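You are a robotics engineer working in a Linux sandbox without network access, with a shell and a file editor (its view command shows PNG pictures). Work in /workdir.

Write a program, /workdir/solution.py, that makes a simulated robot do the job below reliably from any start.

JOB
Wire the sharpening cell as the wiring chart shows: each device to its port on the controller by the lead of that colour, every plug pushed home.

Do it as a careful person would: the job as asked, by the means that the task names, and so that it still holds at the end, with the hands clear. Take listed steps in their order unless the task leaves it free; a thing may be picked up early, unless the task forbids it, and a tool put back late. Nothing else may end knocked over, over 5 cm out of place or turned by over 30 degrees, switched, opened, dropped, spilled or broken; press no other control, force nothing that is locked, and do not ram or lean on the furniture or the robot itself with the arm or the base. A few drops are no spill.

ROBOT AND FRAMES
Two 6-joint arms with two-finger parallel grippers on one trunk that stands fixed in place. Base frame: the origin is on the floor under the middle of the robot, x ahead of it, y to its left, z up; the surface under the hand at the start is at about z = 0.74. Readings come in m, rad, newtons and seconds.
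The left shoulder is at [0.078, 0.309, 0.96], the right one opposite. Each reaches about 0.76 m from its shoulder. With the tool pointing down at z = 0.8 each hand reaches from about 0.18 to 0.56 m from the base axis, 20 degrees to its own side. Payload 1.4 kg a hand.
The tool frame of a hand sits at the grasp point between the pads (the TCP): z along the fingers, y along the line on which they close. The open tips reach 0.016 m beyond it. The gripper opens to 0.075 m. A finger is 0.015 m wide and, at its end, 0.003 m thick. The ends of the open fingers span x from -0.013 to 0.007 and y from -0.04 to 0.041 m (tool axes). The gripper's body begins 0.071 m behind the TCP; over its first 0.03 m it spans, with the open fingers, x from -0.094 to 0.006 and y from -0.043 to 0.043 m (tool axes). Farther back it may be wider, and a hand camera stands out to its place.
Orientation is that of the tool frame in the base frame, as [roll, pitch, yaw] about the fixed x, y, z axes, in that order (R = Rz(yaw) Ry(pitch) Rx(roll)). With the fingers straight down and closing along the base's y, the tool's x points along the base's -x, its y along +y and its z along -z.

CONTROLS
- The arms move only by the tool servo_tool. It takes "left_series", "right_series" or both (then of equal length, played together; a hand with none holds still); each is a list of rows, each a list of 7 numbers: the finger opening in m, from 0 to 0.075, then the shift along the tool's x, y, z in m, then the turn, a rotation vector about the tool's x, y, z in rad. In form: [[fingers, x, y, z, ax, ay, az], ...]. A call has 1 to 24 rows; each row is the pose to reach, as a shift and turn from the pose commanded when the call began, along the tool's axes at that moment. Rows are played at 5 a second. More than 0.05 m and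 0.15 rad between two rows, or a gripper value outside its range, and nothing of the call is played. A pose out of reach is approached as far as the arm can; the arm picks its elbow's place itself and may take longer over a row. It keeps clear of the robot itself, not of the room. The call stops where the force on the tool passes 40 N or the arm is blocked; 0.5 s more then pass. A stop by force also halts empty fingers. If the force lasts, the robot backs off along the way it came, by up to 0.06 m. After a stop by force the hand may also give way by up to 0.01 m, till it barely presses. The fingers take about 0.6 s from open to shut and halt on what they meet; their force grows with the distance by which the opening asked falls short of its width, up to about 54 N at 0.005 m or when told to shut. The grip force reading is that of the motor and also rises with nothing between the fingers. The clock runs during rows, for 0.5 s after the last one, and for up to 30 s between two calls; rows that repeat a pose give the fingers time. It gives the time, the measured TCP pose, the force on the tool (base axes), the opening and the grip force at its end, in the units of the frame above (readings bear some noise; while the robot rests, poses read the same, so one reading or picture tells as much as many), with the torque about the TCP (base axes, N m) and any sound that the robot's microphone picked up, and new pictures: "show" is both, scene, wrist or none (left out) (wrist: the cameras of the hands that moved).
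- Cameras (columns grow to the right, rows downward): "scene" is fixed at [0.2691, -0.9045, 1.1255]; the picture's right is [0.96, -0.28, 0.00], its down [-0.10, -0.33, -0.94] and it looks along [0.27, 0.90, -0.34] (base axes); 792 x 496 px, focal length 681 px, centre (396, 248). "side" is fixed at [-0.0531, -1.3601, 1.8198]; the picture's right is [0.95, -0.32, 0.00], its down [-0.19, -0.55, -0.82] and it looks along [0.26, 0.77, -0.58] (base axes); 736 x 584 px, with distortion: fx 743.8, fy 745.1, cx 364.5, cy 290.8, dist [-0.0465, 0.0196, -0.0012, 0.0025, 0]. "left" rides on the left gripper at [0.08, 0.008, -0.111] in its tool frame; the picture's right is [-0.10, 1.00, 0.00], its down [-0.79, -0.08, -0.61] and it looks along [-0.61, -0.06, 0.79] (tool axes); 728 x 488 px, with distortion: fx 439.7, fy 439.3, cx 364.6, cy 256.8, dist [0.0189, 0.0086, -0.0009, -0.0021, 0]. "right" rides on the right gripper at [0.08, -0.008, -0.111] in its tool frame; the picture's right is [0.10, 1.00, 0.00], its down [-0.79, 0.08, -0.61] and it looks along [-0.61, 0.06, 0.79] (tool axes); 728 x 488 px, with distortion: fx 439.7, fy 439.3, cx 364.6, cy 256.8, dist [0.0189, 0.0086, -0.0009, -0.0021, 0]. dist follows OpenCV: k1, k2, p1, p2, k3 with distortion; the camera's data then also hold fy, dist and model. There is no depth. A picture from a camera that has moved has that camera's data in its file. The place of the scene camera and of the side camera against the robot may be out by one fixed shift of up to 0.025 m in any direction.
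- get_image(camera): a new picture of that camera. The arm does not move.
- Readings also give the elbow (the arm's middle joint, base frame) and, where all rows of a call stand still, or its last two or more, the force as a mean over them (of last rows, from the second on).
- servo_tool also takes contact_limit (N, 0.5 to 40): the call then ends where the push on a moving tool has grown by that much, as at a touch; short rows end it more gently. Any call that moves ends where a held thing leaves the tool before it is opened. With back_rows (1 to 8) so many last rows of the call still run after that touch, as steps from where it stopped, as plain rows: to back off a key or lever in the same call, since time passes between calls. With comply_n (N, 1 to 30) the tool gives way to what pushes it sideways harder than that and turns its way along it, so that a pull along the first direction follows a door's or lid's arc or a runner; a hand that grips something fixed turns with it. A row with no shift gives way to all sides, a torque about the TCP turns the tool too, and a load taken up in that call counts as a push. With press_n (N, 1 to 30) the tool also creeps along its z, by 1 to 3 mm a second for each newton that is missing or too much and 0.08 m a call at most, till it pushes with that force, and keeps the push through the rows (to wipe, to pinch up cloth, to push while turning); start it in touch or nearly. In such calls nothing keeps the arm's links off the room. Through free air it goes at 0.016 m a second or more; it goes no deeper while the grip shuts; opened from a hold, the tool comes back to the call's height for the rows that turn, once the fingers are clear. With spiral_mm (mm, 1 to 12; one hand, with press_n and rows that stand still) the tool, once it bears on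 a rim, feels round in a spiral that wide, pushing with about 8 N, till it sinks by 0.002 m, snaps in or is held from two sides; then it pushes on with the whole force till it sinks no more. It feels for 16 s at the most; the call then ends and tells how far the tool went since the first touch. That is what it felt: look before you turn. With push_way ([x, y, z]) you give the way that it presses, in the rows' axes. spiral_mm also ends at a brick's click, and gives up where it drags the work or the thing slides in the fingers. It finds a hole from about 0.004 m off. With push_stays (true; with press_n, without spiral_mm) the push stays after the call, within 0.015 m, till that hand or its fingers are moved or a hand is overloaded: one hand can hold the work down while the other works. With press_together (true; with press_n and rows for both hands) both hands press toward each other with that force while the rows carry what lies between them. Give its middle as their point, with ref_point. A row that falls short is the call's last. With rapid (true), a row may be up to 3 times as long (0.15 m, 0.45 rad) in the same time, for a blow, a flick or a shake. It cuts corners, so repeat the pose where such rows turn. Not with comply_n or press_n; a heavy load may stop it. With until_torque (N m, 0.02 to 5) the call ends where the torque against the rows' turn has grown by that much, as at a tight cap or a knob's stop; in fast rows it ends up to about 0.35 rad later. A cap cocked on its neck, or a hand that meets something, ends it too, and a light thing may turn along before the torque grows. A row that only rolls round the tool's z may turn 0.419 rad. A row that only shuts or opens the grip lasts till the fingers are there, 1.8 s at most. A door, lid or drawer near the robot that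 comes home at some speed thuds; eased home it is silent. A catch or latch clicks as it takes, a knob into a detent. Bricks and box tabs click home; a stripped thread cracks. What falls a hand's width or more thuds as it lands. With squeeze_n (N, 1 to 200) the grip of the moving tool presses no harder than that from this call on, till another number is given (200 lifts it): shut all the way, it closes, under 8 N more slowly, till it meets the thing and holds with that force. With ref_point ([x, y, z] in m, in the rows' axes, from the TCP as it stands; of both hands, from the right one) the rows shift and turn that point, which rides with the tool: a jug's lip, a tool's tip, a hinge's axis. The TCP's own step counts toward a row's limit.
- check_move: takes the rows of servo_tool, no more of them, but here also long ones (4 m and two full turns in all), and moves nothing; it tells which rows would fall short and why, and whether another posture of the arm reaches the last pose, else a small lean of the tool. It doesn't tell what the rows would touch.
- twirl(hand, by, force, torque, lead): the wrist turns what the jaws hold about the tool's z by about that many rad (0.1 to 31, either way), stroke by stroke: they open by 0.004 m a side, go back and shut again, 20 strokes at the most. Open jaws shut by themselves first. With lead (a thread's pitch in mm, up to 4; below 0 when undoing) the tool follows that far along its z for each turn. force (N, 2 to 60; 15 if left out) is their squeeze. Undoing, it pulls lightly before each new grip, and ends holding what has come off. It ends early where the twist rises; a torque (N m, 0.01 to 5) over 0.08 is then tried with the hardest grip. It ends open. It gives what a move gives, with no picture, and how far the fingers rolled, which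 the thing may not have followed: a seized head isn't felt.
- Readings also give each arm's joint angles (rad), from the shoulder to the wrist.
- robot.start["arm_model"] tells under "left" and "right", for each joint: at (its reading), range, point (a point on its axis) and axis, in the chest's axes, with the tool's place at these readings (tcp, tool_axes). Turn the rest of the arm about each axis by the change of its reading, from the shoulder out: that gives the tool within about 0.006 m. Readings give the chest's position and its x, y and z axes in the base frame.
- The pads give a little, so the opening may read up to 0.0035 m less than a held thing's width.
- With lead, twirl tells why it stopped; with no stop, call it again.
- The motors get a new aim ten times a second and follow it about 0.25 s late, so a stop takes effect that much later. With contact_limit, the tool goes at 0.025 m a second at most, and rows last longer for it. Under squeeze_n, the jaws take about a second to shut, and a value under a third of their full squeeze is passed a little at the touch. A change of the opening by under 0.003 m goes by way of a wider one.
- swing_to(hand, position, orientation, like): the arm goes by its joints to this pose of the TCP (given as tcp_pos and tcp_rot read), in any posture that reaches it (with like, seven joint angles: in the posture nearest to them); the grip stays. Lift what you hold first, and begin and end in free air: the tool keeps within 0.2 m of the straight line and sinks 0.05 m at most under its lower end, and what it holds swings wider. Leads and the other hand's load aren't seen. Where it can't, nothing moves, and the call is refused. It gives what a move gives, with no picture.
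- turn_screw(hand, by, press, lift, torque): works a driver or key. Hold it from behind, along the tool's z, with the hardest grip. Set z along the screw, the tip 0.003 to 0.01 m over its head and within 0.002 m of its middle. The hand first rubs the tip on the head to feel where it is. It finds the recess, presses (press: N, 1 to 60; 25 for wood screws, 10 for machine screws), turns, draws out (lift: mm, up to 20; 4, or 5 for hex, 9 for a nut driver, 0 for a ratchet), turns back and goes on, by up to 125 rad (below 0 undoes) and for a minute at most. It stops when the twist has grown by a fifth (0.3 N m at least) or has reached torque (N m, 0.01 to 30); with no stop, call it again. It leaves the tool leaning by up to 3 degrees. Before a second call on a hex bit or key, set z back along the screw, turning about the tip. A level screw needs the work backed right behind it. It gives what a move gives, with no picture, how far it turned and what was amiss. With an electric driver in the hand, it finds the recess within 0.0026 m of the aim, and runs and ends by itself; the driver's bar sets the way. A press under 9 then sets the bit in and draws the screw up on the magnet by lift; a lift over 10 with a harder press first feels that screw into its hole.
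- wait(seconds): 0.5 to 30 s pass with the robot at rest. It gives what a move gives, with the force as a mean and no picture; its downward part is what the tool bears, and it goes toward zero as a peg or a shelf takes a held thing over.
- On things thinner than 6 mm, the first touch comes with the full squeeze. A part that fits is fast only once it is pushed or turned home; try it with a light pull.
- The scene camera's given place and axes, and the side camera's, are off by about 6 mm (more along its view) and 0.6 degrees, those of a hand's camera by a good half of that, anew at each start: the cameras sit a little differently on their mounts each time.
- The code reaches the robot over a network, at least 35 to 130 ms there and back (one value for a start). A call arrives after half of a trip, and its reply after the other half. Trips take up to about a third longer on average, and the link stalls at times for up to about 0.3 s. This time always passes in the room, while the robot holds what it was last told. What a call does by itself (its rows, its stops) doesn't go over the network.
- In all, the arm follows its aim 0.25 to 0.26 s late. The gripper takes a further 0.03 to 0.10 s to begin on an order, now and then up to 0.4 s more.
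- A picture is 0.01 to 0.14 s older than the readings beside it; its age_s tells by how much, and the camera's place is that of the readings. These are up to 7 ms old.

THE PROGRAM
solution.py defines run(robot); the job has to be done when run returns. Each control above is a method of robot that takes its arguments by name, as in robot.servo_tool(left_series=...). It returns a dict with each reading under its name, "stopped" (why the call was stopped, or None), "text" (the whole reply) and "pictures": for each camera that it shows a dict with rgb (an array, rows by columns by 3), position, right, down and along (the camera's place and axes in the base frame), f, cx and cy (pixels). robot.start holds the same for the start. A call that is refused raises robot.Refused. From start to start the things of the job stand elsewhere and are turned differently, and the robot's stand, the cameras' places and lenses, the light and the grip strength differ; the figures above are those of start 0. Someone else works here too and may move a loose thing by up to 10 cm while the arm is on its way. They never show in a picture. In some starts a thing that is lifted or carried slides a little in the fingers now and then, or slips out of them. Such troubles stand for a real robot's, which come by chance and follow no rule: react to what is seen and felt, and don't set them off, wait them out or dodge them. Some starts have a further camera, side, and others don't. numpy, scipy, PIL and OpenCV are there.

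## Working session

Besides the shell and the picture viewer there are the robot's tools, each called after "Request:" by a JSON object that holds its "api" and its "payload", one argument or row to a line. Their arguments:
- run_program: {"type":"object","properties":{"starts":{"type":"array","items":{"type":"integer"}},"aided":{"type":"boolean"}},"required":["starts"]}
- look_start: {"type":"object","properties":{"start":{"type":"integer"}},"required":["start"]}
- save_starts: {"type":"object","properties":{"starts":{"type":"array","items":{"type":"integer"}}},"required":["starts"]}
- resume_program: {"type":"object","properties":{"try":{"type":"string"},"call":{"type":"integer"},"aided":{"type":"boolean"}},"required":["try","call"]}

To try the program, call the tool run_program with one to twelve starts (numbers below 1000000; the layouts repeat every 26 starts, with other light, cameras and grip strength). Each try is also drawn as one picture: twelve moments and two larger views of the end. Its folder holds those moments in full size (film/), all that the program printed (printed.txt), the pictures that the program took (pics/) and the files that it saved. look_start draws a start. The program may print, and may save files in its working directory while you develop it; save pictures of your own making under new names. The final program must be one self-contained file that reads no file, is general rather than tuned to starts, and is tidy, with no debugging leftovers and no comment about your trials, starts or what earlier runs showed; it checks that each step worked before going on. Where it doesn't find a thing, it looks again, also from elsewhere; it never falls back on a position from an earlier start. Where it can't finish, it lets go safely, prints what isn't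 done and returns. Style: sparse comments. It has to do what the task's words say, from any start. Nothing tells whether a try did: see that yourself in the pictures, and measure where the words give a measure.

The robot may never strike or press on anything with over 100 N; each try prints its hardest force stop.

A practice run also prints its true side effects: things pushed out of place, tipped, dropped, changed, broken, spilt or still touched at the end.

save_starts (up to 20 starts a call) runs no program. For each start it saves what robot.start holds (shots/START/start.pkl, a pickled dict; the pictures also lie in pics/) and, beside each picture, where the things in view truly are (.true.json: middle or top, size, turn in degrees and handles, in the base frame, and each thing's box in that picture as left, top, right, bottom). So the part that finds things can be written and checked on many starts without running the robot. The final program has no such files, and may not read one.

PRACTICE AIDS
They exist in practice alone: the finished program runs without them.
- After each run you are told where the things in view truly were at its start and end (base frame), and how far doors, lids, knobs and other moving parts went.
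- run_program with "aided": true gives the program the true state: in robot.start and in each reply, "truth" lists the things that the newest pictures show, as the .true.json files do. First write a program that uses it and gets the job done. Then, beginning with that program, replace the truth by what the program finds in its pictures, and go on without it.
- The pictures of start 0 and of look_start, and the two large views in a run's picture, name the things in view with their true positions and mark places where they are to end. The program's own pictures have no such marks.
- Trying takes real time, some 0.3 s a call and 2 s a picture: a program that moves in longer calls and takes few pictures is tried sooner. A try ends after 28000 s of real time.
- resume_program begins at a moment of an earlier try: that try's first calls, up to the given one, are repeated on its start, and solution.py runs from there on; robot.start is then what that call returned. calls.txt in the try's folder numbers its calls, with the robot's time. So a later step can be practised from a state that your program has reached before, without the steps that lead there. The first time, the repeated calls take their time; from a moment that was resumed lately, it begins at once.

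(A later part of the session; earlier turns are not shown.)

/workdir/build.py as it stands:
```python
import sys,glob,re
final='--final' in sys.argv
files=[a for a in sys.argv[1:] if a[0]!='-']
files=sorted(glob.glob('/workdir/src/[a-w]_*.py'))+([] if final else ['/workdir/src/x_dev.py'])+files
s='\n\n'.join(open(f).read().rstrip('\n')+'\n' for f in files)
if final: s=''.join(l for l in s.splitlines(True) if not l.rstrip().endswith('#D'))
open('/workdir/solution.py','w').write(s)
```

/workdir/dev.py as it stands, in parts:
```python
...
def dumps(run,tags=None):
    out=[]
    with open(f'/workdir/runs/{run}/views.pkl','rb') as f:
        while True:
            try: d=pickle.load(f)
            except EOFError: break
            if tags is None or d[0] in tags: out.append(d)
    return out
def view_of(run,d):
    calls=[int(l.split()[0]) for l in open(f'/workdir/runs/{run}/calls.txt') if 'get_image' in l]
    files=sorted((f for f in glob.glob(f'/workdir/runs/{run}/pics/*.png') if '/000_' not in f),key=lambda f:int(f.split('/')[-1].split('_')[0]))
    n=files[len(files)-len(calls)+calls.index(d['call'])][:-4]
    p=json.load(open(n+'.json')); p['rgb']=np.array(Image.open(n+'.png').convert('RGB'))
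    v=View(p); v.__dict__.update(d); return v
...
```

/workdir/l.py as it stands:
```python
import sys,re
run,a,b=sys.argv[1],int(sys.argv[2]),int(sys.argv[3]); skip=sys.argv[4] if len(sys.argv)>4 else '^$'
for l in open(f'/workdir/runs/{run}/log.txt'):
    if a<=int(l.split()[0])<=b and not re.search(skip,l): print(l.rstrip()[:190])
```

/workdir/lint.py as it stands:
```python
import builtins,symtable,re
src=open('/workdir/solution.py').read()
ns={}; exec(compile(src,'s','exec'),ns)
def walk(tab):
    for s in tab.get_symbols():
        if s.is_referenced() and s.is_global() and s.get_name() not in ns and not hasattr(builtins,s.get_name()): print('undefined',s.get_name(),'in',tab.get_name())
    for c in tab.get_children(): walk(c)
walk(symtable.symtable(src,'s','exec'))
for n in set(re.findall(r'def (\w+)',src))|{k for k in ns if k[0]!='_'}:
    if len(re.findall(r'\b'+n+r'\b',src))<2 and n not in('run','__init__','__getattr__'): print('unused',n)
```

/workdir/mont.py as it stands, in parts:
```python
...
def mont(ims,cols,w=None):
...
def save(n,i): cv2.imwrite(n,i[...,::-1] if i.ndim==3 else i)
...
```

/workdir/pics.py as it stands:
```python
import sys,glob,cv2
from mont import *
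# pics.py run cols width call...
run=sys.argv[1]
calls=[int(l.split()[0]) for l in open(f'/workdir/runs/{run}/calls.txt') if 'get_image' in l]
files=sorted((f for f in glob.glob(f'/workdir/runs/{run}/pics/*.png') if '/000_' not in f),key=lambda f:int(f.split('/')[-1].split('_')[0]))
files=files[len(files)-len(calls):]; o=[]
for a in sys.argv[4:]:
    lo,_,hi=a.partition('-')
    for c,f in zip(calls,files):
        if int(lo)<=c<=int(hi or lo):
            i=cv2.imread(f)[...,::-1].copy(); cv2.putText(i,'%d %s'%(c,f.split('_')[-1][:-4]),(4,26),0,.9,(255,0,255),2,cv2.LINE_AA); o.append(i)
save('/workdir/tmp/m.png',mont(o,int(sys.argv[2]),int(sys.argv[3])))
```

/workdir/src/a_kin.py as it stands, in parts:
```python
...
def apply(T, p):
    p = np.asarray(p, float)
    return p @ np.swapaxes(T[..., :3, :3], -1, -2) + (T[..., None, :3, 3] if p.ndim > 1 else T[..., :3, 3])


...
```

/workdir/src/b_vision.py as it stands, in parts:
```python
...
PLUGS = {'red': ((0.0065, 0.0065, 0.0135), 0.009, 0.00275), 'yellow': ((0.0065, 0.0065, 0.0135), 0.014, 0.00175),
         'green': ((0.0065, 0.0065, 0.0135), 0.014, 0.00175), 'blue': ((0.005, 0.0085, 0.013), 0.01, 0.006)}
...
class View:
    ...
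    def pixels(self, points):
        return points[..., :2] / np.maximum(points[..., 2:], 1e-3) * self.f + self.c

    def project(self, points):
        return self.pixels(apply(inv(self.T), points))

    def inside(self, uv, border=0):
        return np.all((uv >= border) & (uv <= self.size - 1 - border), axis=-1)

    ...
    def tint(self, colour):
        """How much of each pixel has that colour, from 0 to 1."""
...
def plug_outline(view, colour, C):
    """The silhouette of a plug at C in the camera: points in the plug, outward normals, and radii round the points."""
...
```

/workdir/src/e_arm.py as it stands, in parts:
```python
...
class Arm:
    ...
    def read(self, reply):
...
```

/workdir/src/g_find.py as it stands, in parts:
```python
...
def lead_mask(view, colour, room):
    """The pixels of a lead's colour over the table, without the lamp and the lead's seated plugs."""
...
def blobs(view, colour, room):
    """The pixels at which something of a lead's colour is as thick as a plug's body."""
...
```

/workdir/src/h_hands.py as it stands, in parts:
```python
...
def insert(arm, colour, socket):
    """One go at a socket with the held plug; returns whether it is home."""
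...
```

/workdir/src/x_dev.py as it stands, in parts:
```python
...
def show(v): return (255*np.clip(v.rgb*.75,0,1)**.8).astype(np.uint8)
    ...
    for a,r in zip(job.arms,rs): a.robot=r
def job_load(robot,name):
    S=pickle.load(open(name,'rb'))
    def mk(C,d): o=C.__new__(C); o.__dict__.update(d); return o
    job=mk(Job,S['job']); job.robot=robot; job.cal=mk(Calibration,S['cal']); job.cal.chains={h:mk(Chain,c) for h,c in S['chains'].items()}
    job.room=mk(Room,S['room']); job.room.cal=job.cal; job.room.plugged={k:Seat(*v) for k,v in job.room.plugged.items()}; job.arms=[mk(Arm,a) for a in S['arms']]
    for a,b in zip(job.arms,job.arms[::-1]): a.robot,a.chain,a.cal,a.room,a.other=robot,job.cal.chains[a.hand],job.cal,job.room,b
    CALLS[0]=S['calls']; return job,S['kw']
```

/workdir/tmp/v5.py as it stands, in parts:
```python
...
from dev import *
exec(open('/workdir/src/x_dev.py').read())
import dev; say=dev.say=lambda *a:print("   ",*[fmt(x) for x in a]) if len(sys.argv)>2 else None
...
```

View /workdir/tmp/m.png

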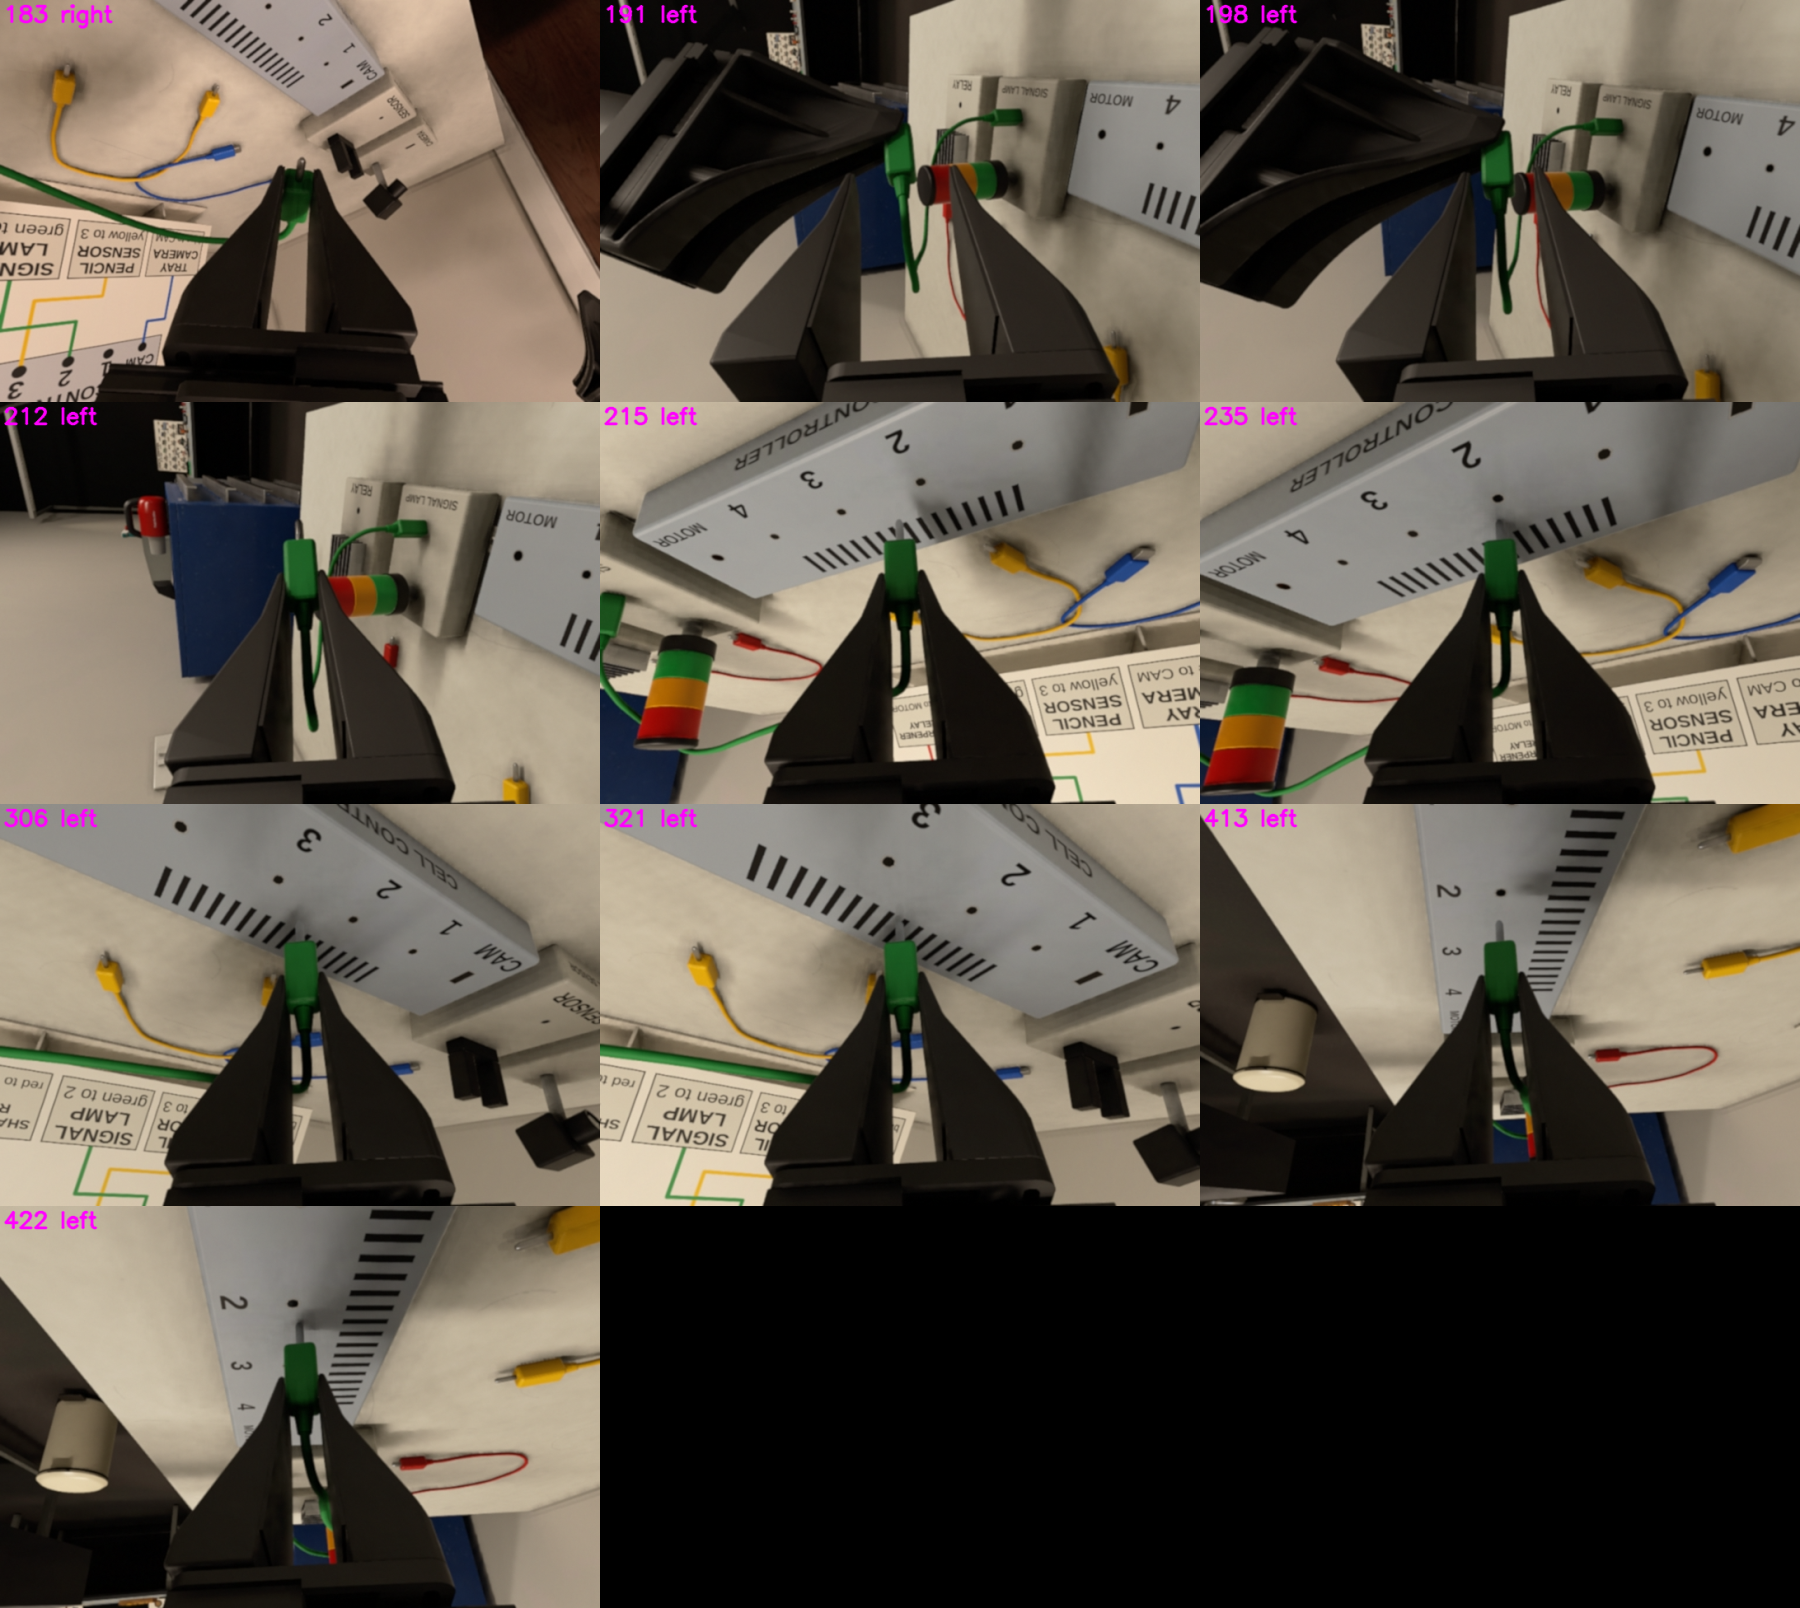

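View /workdir/runs/029_start1/film/05_346s.png

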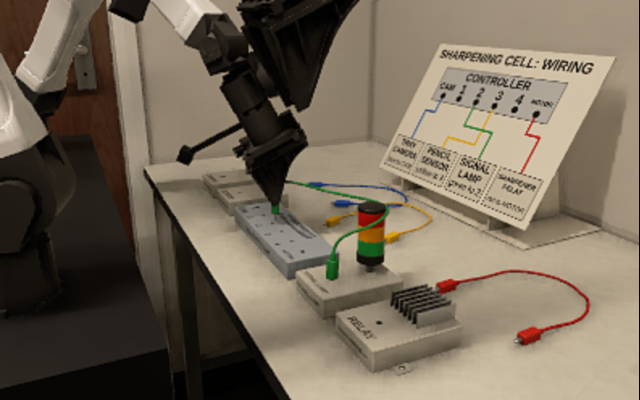

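```bash
cd /workdir && python3 l.py 029_start2 106 212 "hole|lower" | cut -c1-180; python3 l.py 029_start2 487 520 | cut -c1-180; python3 pics.py 029_start2 4 1900 108-200 489-517
```

```text
 106 DONE yellow sensor
 108 find yellow 0 left [] 1 TRUE [0.465, 0.163, 0.749] t86 y-69.0 z[0.739, 0.76] [0.405, 0.22, 0.782] t1 y-11.0 z[0.756, 0.807]
 110   fit 0.93 (0.457 0.163 0.754) (-0.921 -0.388 -0.035) (-0.912 0.408)
 110 find yellow 1 left ['(0.461 0.162 0.748)'] 0 TRUE [0.465, 0.163, 0.749] t86 y-69.0 z[0.739, 0.76] [0.405, 0.22, 0.782] t1 y-11.0 z[0.756, 0.807]
 110 plan yellow 3 12.65 (0.461 0.162 0.748) (-0.921 -0.389 0.000) left front
 110 aim 6.61 [phi 120.0 psi -153 s 11.5 off 2.2 y -5.3] skew 26.00 tilt 5.32 q2 1.65
 113   again 0.50 (0.469 0.171 0.748) (-0.883 -0.207 0.420) (-0.812 0.405)
 113 aim 4.63 [phi 115.0 psi -135 s 11.5 off 0.0 y 0.0] skew -1.798e-15 tilt 16.73 q2 1.04
 124 low (-5.2 -5.8 0.2) 0.77 0.17 TRUE (-6.7 -2.0 4.3) tilt 86 yaw -69.0
 135 touch (0.2 0.5 24.4)
 135 SETBACK yellow the fingers do not get down to the yellow plug
 141 find yellow 0 left [] 1 TRUE [0.465, 0.163, 0.749] t86 y-69.0 z[0.739, 0.76] [0.405, 0.22, 0.782] t1 y-11.0 z[0.756, 0.807]
 144   fit 1.00 (0.461 0.161 0.750) (-0.920 -0.393 0.017) (-0.916 0.402)
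 144 find yellow 1 left ['(0.461 0.161 0.748)'] 0 TRUE [0.465, 0.163, 0.749] t86 y-69.0 z[0.739, 0.76] [0.405, 0.22, 0.782] t1 y-11.0 z[0.756, 0.807]
 144 plan yellow 3 12.34 (0.461 0.161 0.748) (-0.920 -0.393 0.000) left front
 144 aim 6.30 [phi 120.0 psi -153 s 11.5 off 2.3 y -5.3] skew 26.00 tilt 5.68 q2 1.64
 147   again 0.51 (0.470 0.170 0.748) (-0.729 -0.341 0.594) (0.169 0.787)
 147 aim 2.54 [phi 165.0 psi -90 s 11.5 off 0.0 y -2.6] skew 13.00 tilt -1.76 q2 1.89
 150 low (1.9 2.1 -0.1) 0.22 0.63 TRUE (1.1 3.4 5.1) tilt 86 yaw -69.0
 150 SETBACK yellow the yellow plug is no longer where it was
 155 find yellow 0 left [] 1 TRUE [0.465, 0.163, 0.749] t86 y-69.0 z[0.739, 0.76] [0.405, 0.22, 0.782] t1 y-11.0 z[0.756, 0.807]
 158   fit 0.96 (0.461 0.161 0.748) (-0.915 -0.400 -0.047) (-0.993 0.111)
 158 find yellow 1 left ['(0.461 0.162 0.747)'] 0 TRUE [0.465, 0.163, 0.749] t86 y-69.0 z[0.739, 0.76] [0.405, 0.22, 0.782] t1 y-11.0 z[0.756, 0.807]
 158 plan yellow 3 13.96 (0.461 0.162 0.747) (-0.916 -0.401 0.000) left front
 158 aim 7.92 [phi 110.0 psi -165 s 11.5 off 5.7 y -4.1] skew 13.00 tilt 14.61 q2 1.44
 161   again 0.61 (0.473 0.171 0.744) (-0.843 -0.277 0.460) (0.132 0.878)
 161 aim 4.67 [phi 125.0 psi -75 s 11.5 off -0.0 y 0.0] skew -2.253e-15 tilt 13.29 q2 1.28
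 163 low (-8.6 -3.6 0.3) 0.92 0.02 TRUE (-7.6 -1.5 3.5) tilt 86 yaw -69.0
 174 touch (3.6 -1.1 -0.2)
 175 shut left [phi 125.7 psi -76 s 8.7 off 1.6 y 2.3] 0.0001 None
 175 SETBACK yellow the yellow plug is not between the fingers
 181 find yellow 0 left [] 1 TRUE [0.465, 0.165, 0.747] t89 y-71.0 z[0.74, 0.755] [0.405, 0.22, 0.782] t1 y-11.0 z[0.756, 0.807]
 184   fit 1.02 (0.461 0.164 0.745) (-0.943 -0.331 0.031) (-0.998 0.062)
 184 find yellow 1 left ['(0.461 0.164 0.747)'] 0 TRUE [0.465, 0.165, 0.747] t89 y-71.0 z[0.74, 0.755] [0.405, 0.22, 0.782] t1 y-11.0 z[0.756, 0.807]
 184 plan yellow 3 15.56 (0.461 0.164 0.747) (-0.943 -0.331 0.000) left front
 184 aim 9.50 [phi 110.0 psi -166 s 11.5 off 5.3 y -6.5] skew 26.00 tilt 13.45 q2 1.43
 187   again 0.52 (0.469 0.171 0.746) (-0.853 -0.206 0.480) (-0.856 0.189)
 187 aim 6.93 [phi 120.0 psi -150 s 11.5 off 0.0 y 0.0] skew -3.158e-15 tilt 15.34 q2 1.10
 198 low (-5.5 -2.7 0.1) 0.73 0.12 TRUE (-7.7 -2.5 6.3) tilt 89 yaw -71.0
 209 touch (3.5 -1.9 23.1)
 209 SETBACK yellow the fingers do not get down to the yellow plug
 487 DONE blue camera
 489 find blue 0 left [] 2 TRUE [0.404, 0.34, 0.784] t3 y180.0 z[0.761, 0.808] [0.512, 0.178, 0.746] t87 y2.0 z[0.74, 0.752]
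 491   fit 0.32 (0.504 0.173 0.748) (0.564 0.550 -0.616) (0.607 -0.502)
 491 find blue 1 left [] 3 TRUE [0.404, 0.34, 0.784] t3 y180.0 z[0.761, 0.808] [0.512, 0.178, 0.746] t87 y2.0 z[0.74, 0.752]
 494   fit 0.59 (0.508 0.170 0.743) (0.118 -0.616 -0.779) (-0.624 0.066)
 494   fit 0.55 (0.509 0.172 0.741) (0.286 -0.083 -0.955) (0.097 -0.282)
 494 find blue 2 left ['(0.508 0.170 0.743)'] 1 TRUE [0.404, 0.34, 0.784] t3 y180.0 z[0.761, 0.808] [0.512, 0.178, 0.746] t87 y2.0 z[0.74, 0.752]
 494 plan blue CAM 12.03 (0.508 0.170 0.743) (0.118 -0.616 -0.779) left rear
 494 aim 6.71 [phi -35.0 psi 15 s -7.4 off -0.3 y -1.6] skew -13.00 tilt 4.58 q2 1.24
 496   again 0.60 (0.507 0.172 0.740) (0.126 -0.524 -0.842) (-0.533 0.082)
 496 aim 7.93 [phi -40.0 psi 15 s -10.5 off -2.1 y -2.1] skew -13.00 tilt 7.63 q2 1.02
 498 low (1.2 3.7 -0.3) 0.61 0.39 TRUE (-3.4 -2.2 -6.4) tilt 87 yaw 2.0
 502 touch (0.2 1.2 -0.2)
 503 shut left [phi -39.3 psi 15 s -10.6 off -1.2 y -2.6] 0.0002 None
 503 SETBACK blue the blue plug is not between the fingers
 509 find blue 0 left [] 2 TRUE [0.404, 0.34, 0.784] t3 y180.0 z[0.761, 0.808] [0.521, 0.192, 0.745] t90 y-2.0 z[0.74, 0.75]
 512   fit 0.32 (0.519 0.182 0.733) (-0.374 -0.447 0.813) (-0.075 0.578)
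 512 find blue 1 left [] 3 TRUE [0.404, 0.34, 0.784] t3 y180.0 z[0.761, 0.808] [0.521, 0.192, 0.745] t90 y-2.0 z[0.74, 0.75]
 515   fit 0.61 (0.517 0.190 0.736) (0.047 -0.444 -0.895) (0.442 -0.063)
 515   fit 0.56 (0.517 0.190 0.744) (-0.061 -0.996 -0.063) (-0.997 0.053)
 515 find blue 2 left ['(0.517 0.190 0.736)'] 1 TRUE [0.404, 0.34, 0.784] t3 y180.0 z[0.761, 0.808] [0.521, 0.192, 0.745] t90 y-2.0 z[0.74, 0.75]
 515 plan blue CAM 11.13 (0.517 0.190 0.736) (0.047 -0.444 -0.895) left rear
 515 aim 5.68 [phi 35.0 psi -0 s -12.7 off 2.8 y 0.4] skew -7.628e-15 tilt -3.63 q2 1.38
 517   again 0.56 (0.516 0.197 0.736) (0.062 -0.384 -0.921) (0.374 -0.108)
```

View /workdir/tmp/m.png

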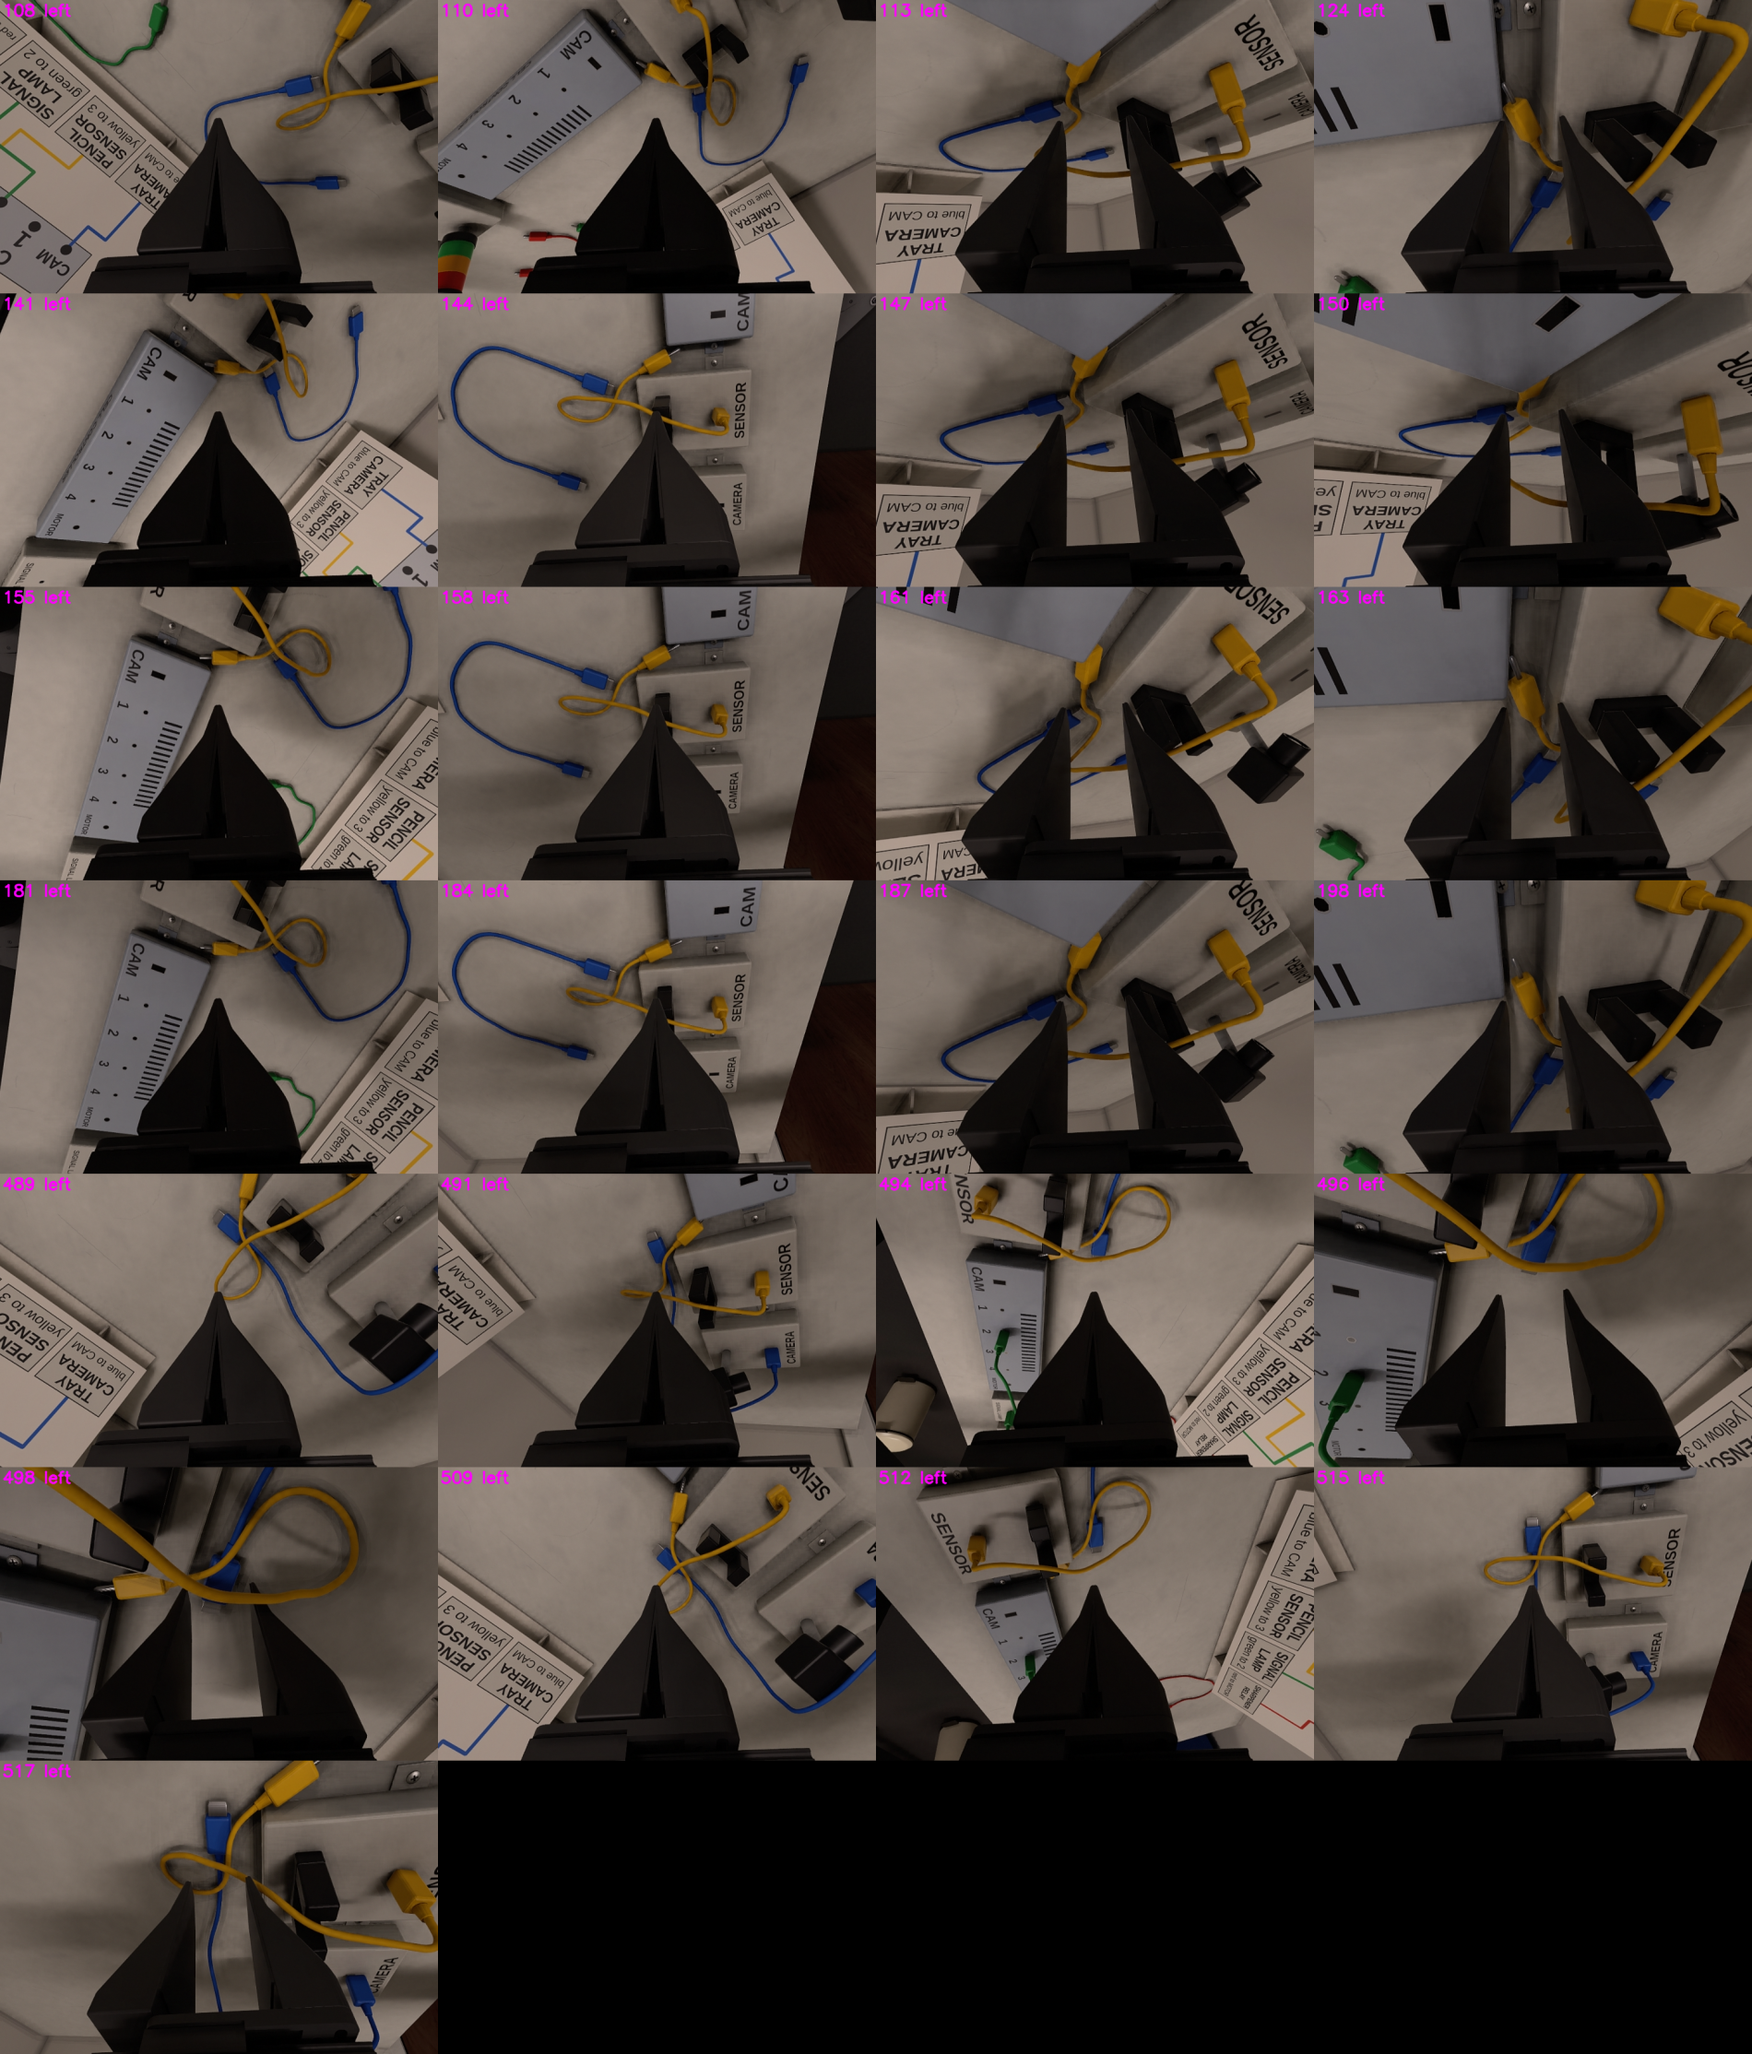

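```bash
cd /workdir && cat >> dev.py <<'E'
import pickle
def state(run,call):
    f=[f for f in sorted(glob.glob(f'/workdir/runs/{run}/s*.pkl')) if int(f[-8:-4])<=call][-1]
    ns=dict(globals()); exec(open('/workdir/src/x_dev.py').read(),ns)
    return ns['job_load'](None,f)[0]
def view_at(run,call):
    for d in dumps(run):
        for v in d[3]:
            if v['call']==call: return view_of(run,v)
def draw_plug(im,v,colour,C,col=(255,0,255)):
    half,pin,_=PLUGS[colour]
    p,n,rad=plug_outline(v,colour,C); P=apply(C,p); uv=v.pixels(P)+n*(rad*v.f[0]/P[:,2])[:,None]
    for u in np.vstack([uv,v.pixels(apply(C,[[0,0,half[2]+pin]]))]):
        if v.inside(u,1): im[int(round(u[1])),int(round(u[0]))]=col
    return im
def crop(im,u,r=90,k=2):
    return cv2.resize(cv2.getRectSubPix(im,(2*r,2*r),(float(round(u[0]))+.5,float(round(u[1]))+.5)),None,fx=k,fy=k,interpolation=cv2.INTER_NEAREST)
def grey3(m): return np.repeat((np.clip(m,0,1)*255).astype(np.uint8)[...,None],3,2)
E
cat > tmp/t6.py <<'E'
import sys; sys.path.insert(0,'/workdir')
from dev import *
o=[]
for run,call,c,p in (('029_start1',149,'green',[.588,-.139,.747]),('029_start2',489,'blue',[.508,.176,.746]),('029_start2',491,'blue',[.508,.176,.746]),('029_start2',515,'blue',[.517,.19,.746])):
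    job=state(run,call); v=view_at(run,call); u=v.project(np.array(p))
    print(call,u,blobs(v,c,job.room))
    k=np.round(u).astype(int); print(v.hue[k[1],k[0]],v.sat[k[1],k[0]],v.val[k[1],k[0]])
    o+=[crop(show(v),u,50,4),crop(grey3(v.tint(c)),u,50,4),crop(grey3(lead_mask(v,c,job.room)),u,50,4),crop(grey3(v.sat),u,50,4)]
save('tmp/m.png',mont(o,4,1200))
E
python3 tmp/t6.py
```

```text
149 [364.796 190.595] []
134.42479 0.44815975 0.76911867
489 [383.143  93.401] [array([381.128,  88.17 ]), array([725.024, 299.088])]
221.20499 0.80190164 0.8995784
491 [362.044 129.662] [array([364.938, 126.055])]
222.82799 0.84217304 0.88432485
515 [363.391 119.605] [array([363.732, 118.037])]
222.39128 0.8084799 0.9811503
```

```bash
cd /workdir && python3 build.py && python3 lint.py; wc -l src/*.py
```

```text
undefined i in top
undefined j in top
undefined k in top
undefined name in top
undefined y in top
undefined a in top
undefined z in top
unused job_load
unused LOG
unused NUM
   161 src/a_kin.py
   235 src/b_vision.py
   195 src/c_calib.py
    98 src/d_room.py
   281 src/e_arm.py
   209 src/f_plan.py
   201 src/g_find.py
   278 src/h_hands.py
   236 src/i_job.py
    86 src/x_dev.py
  1980 total
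```

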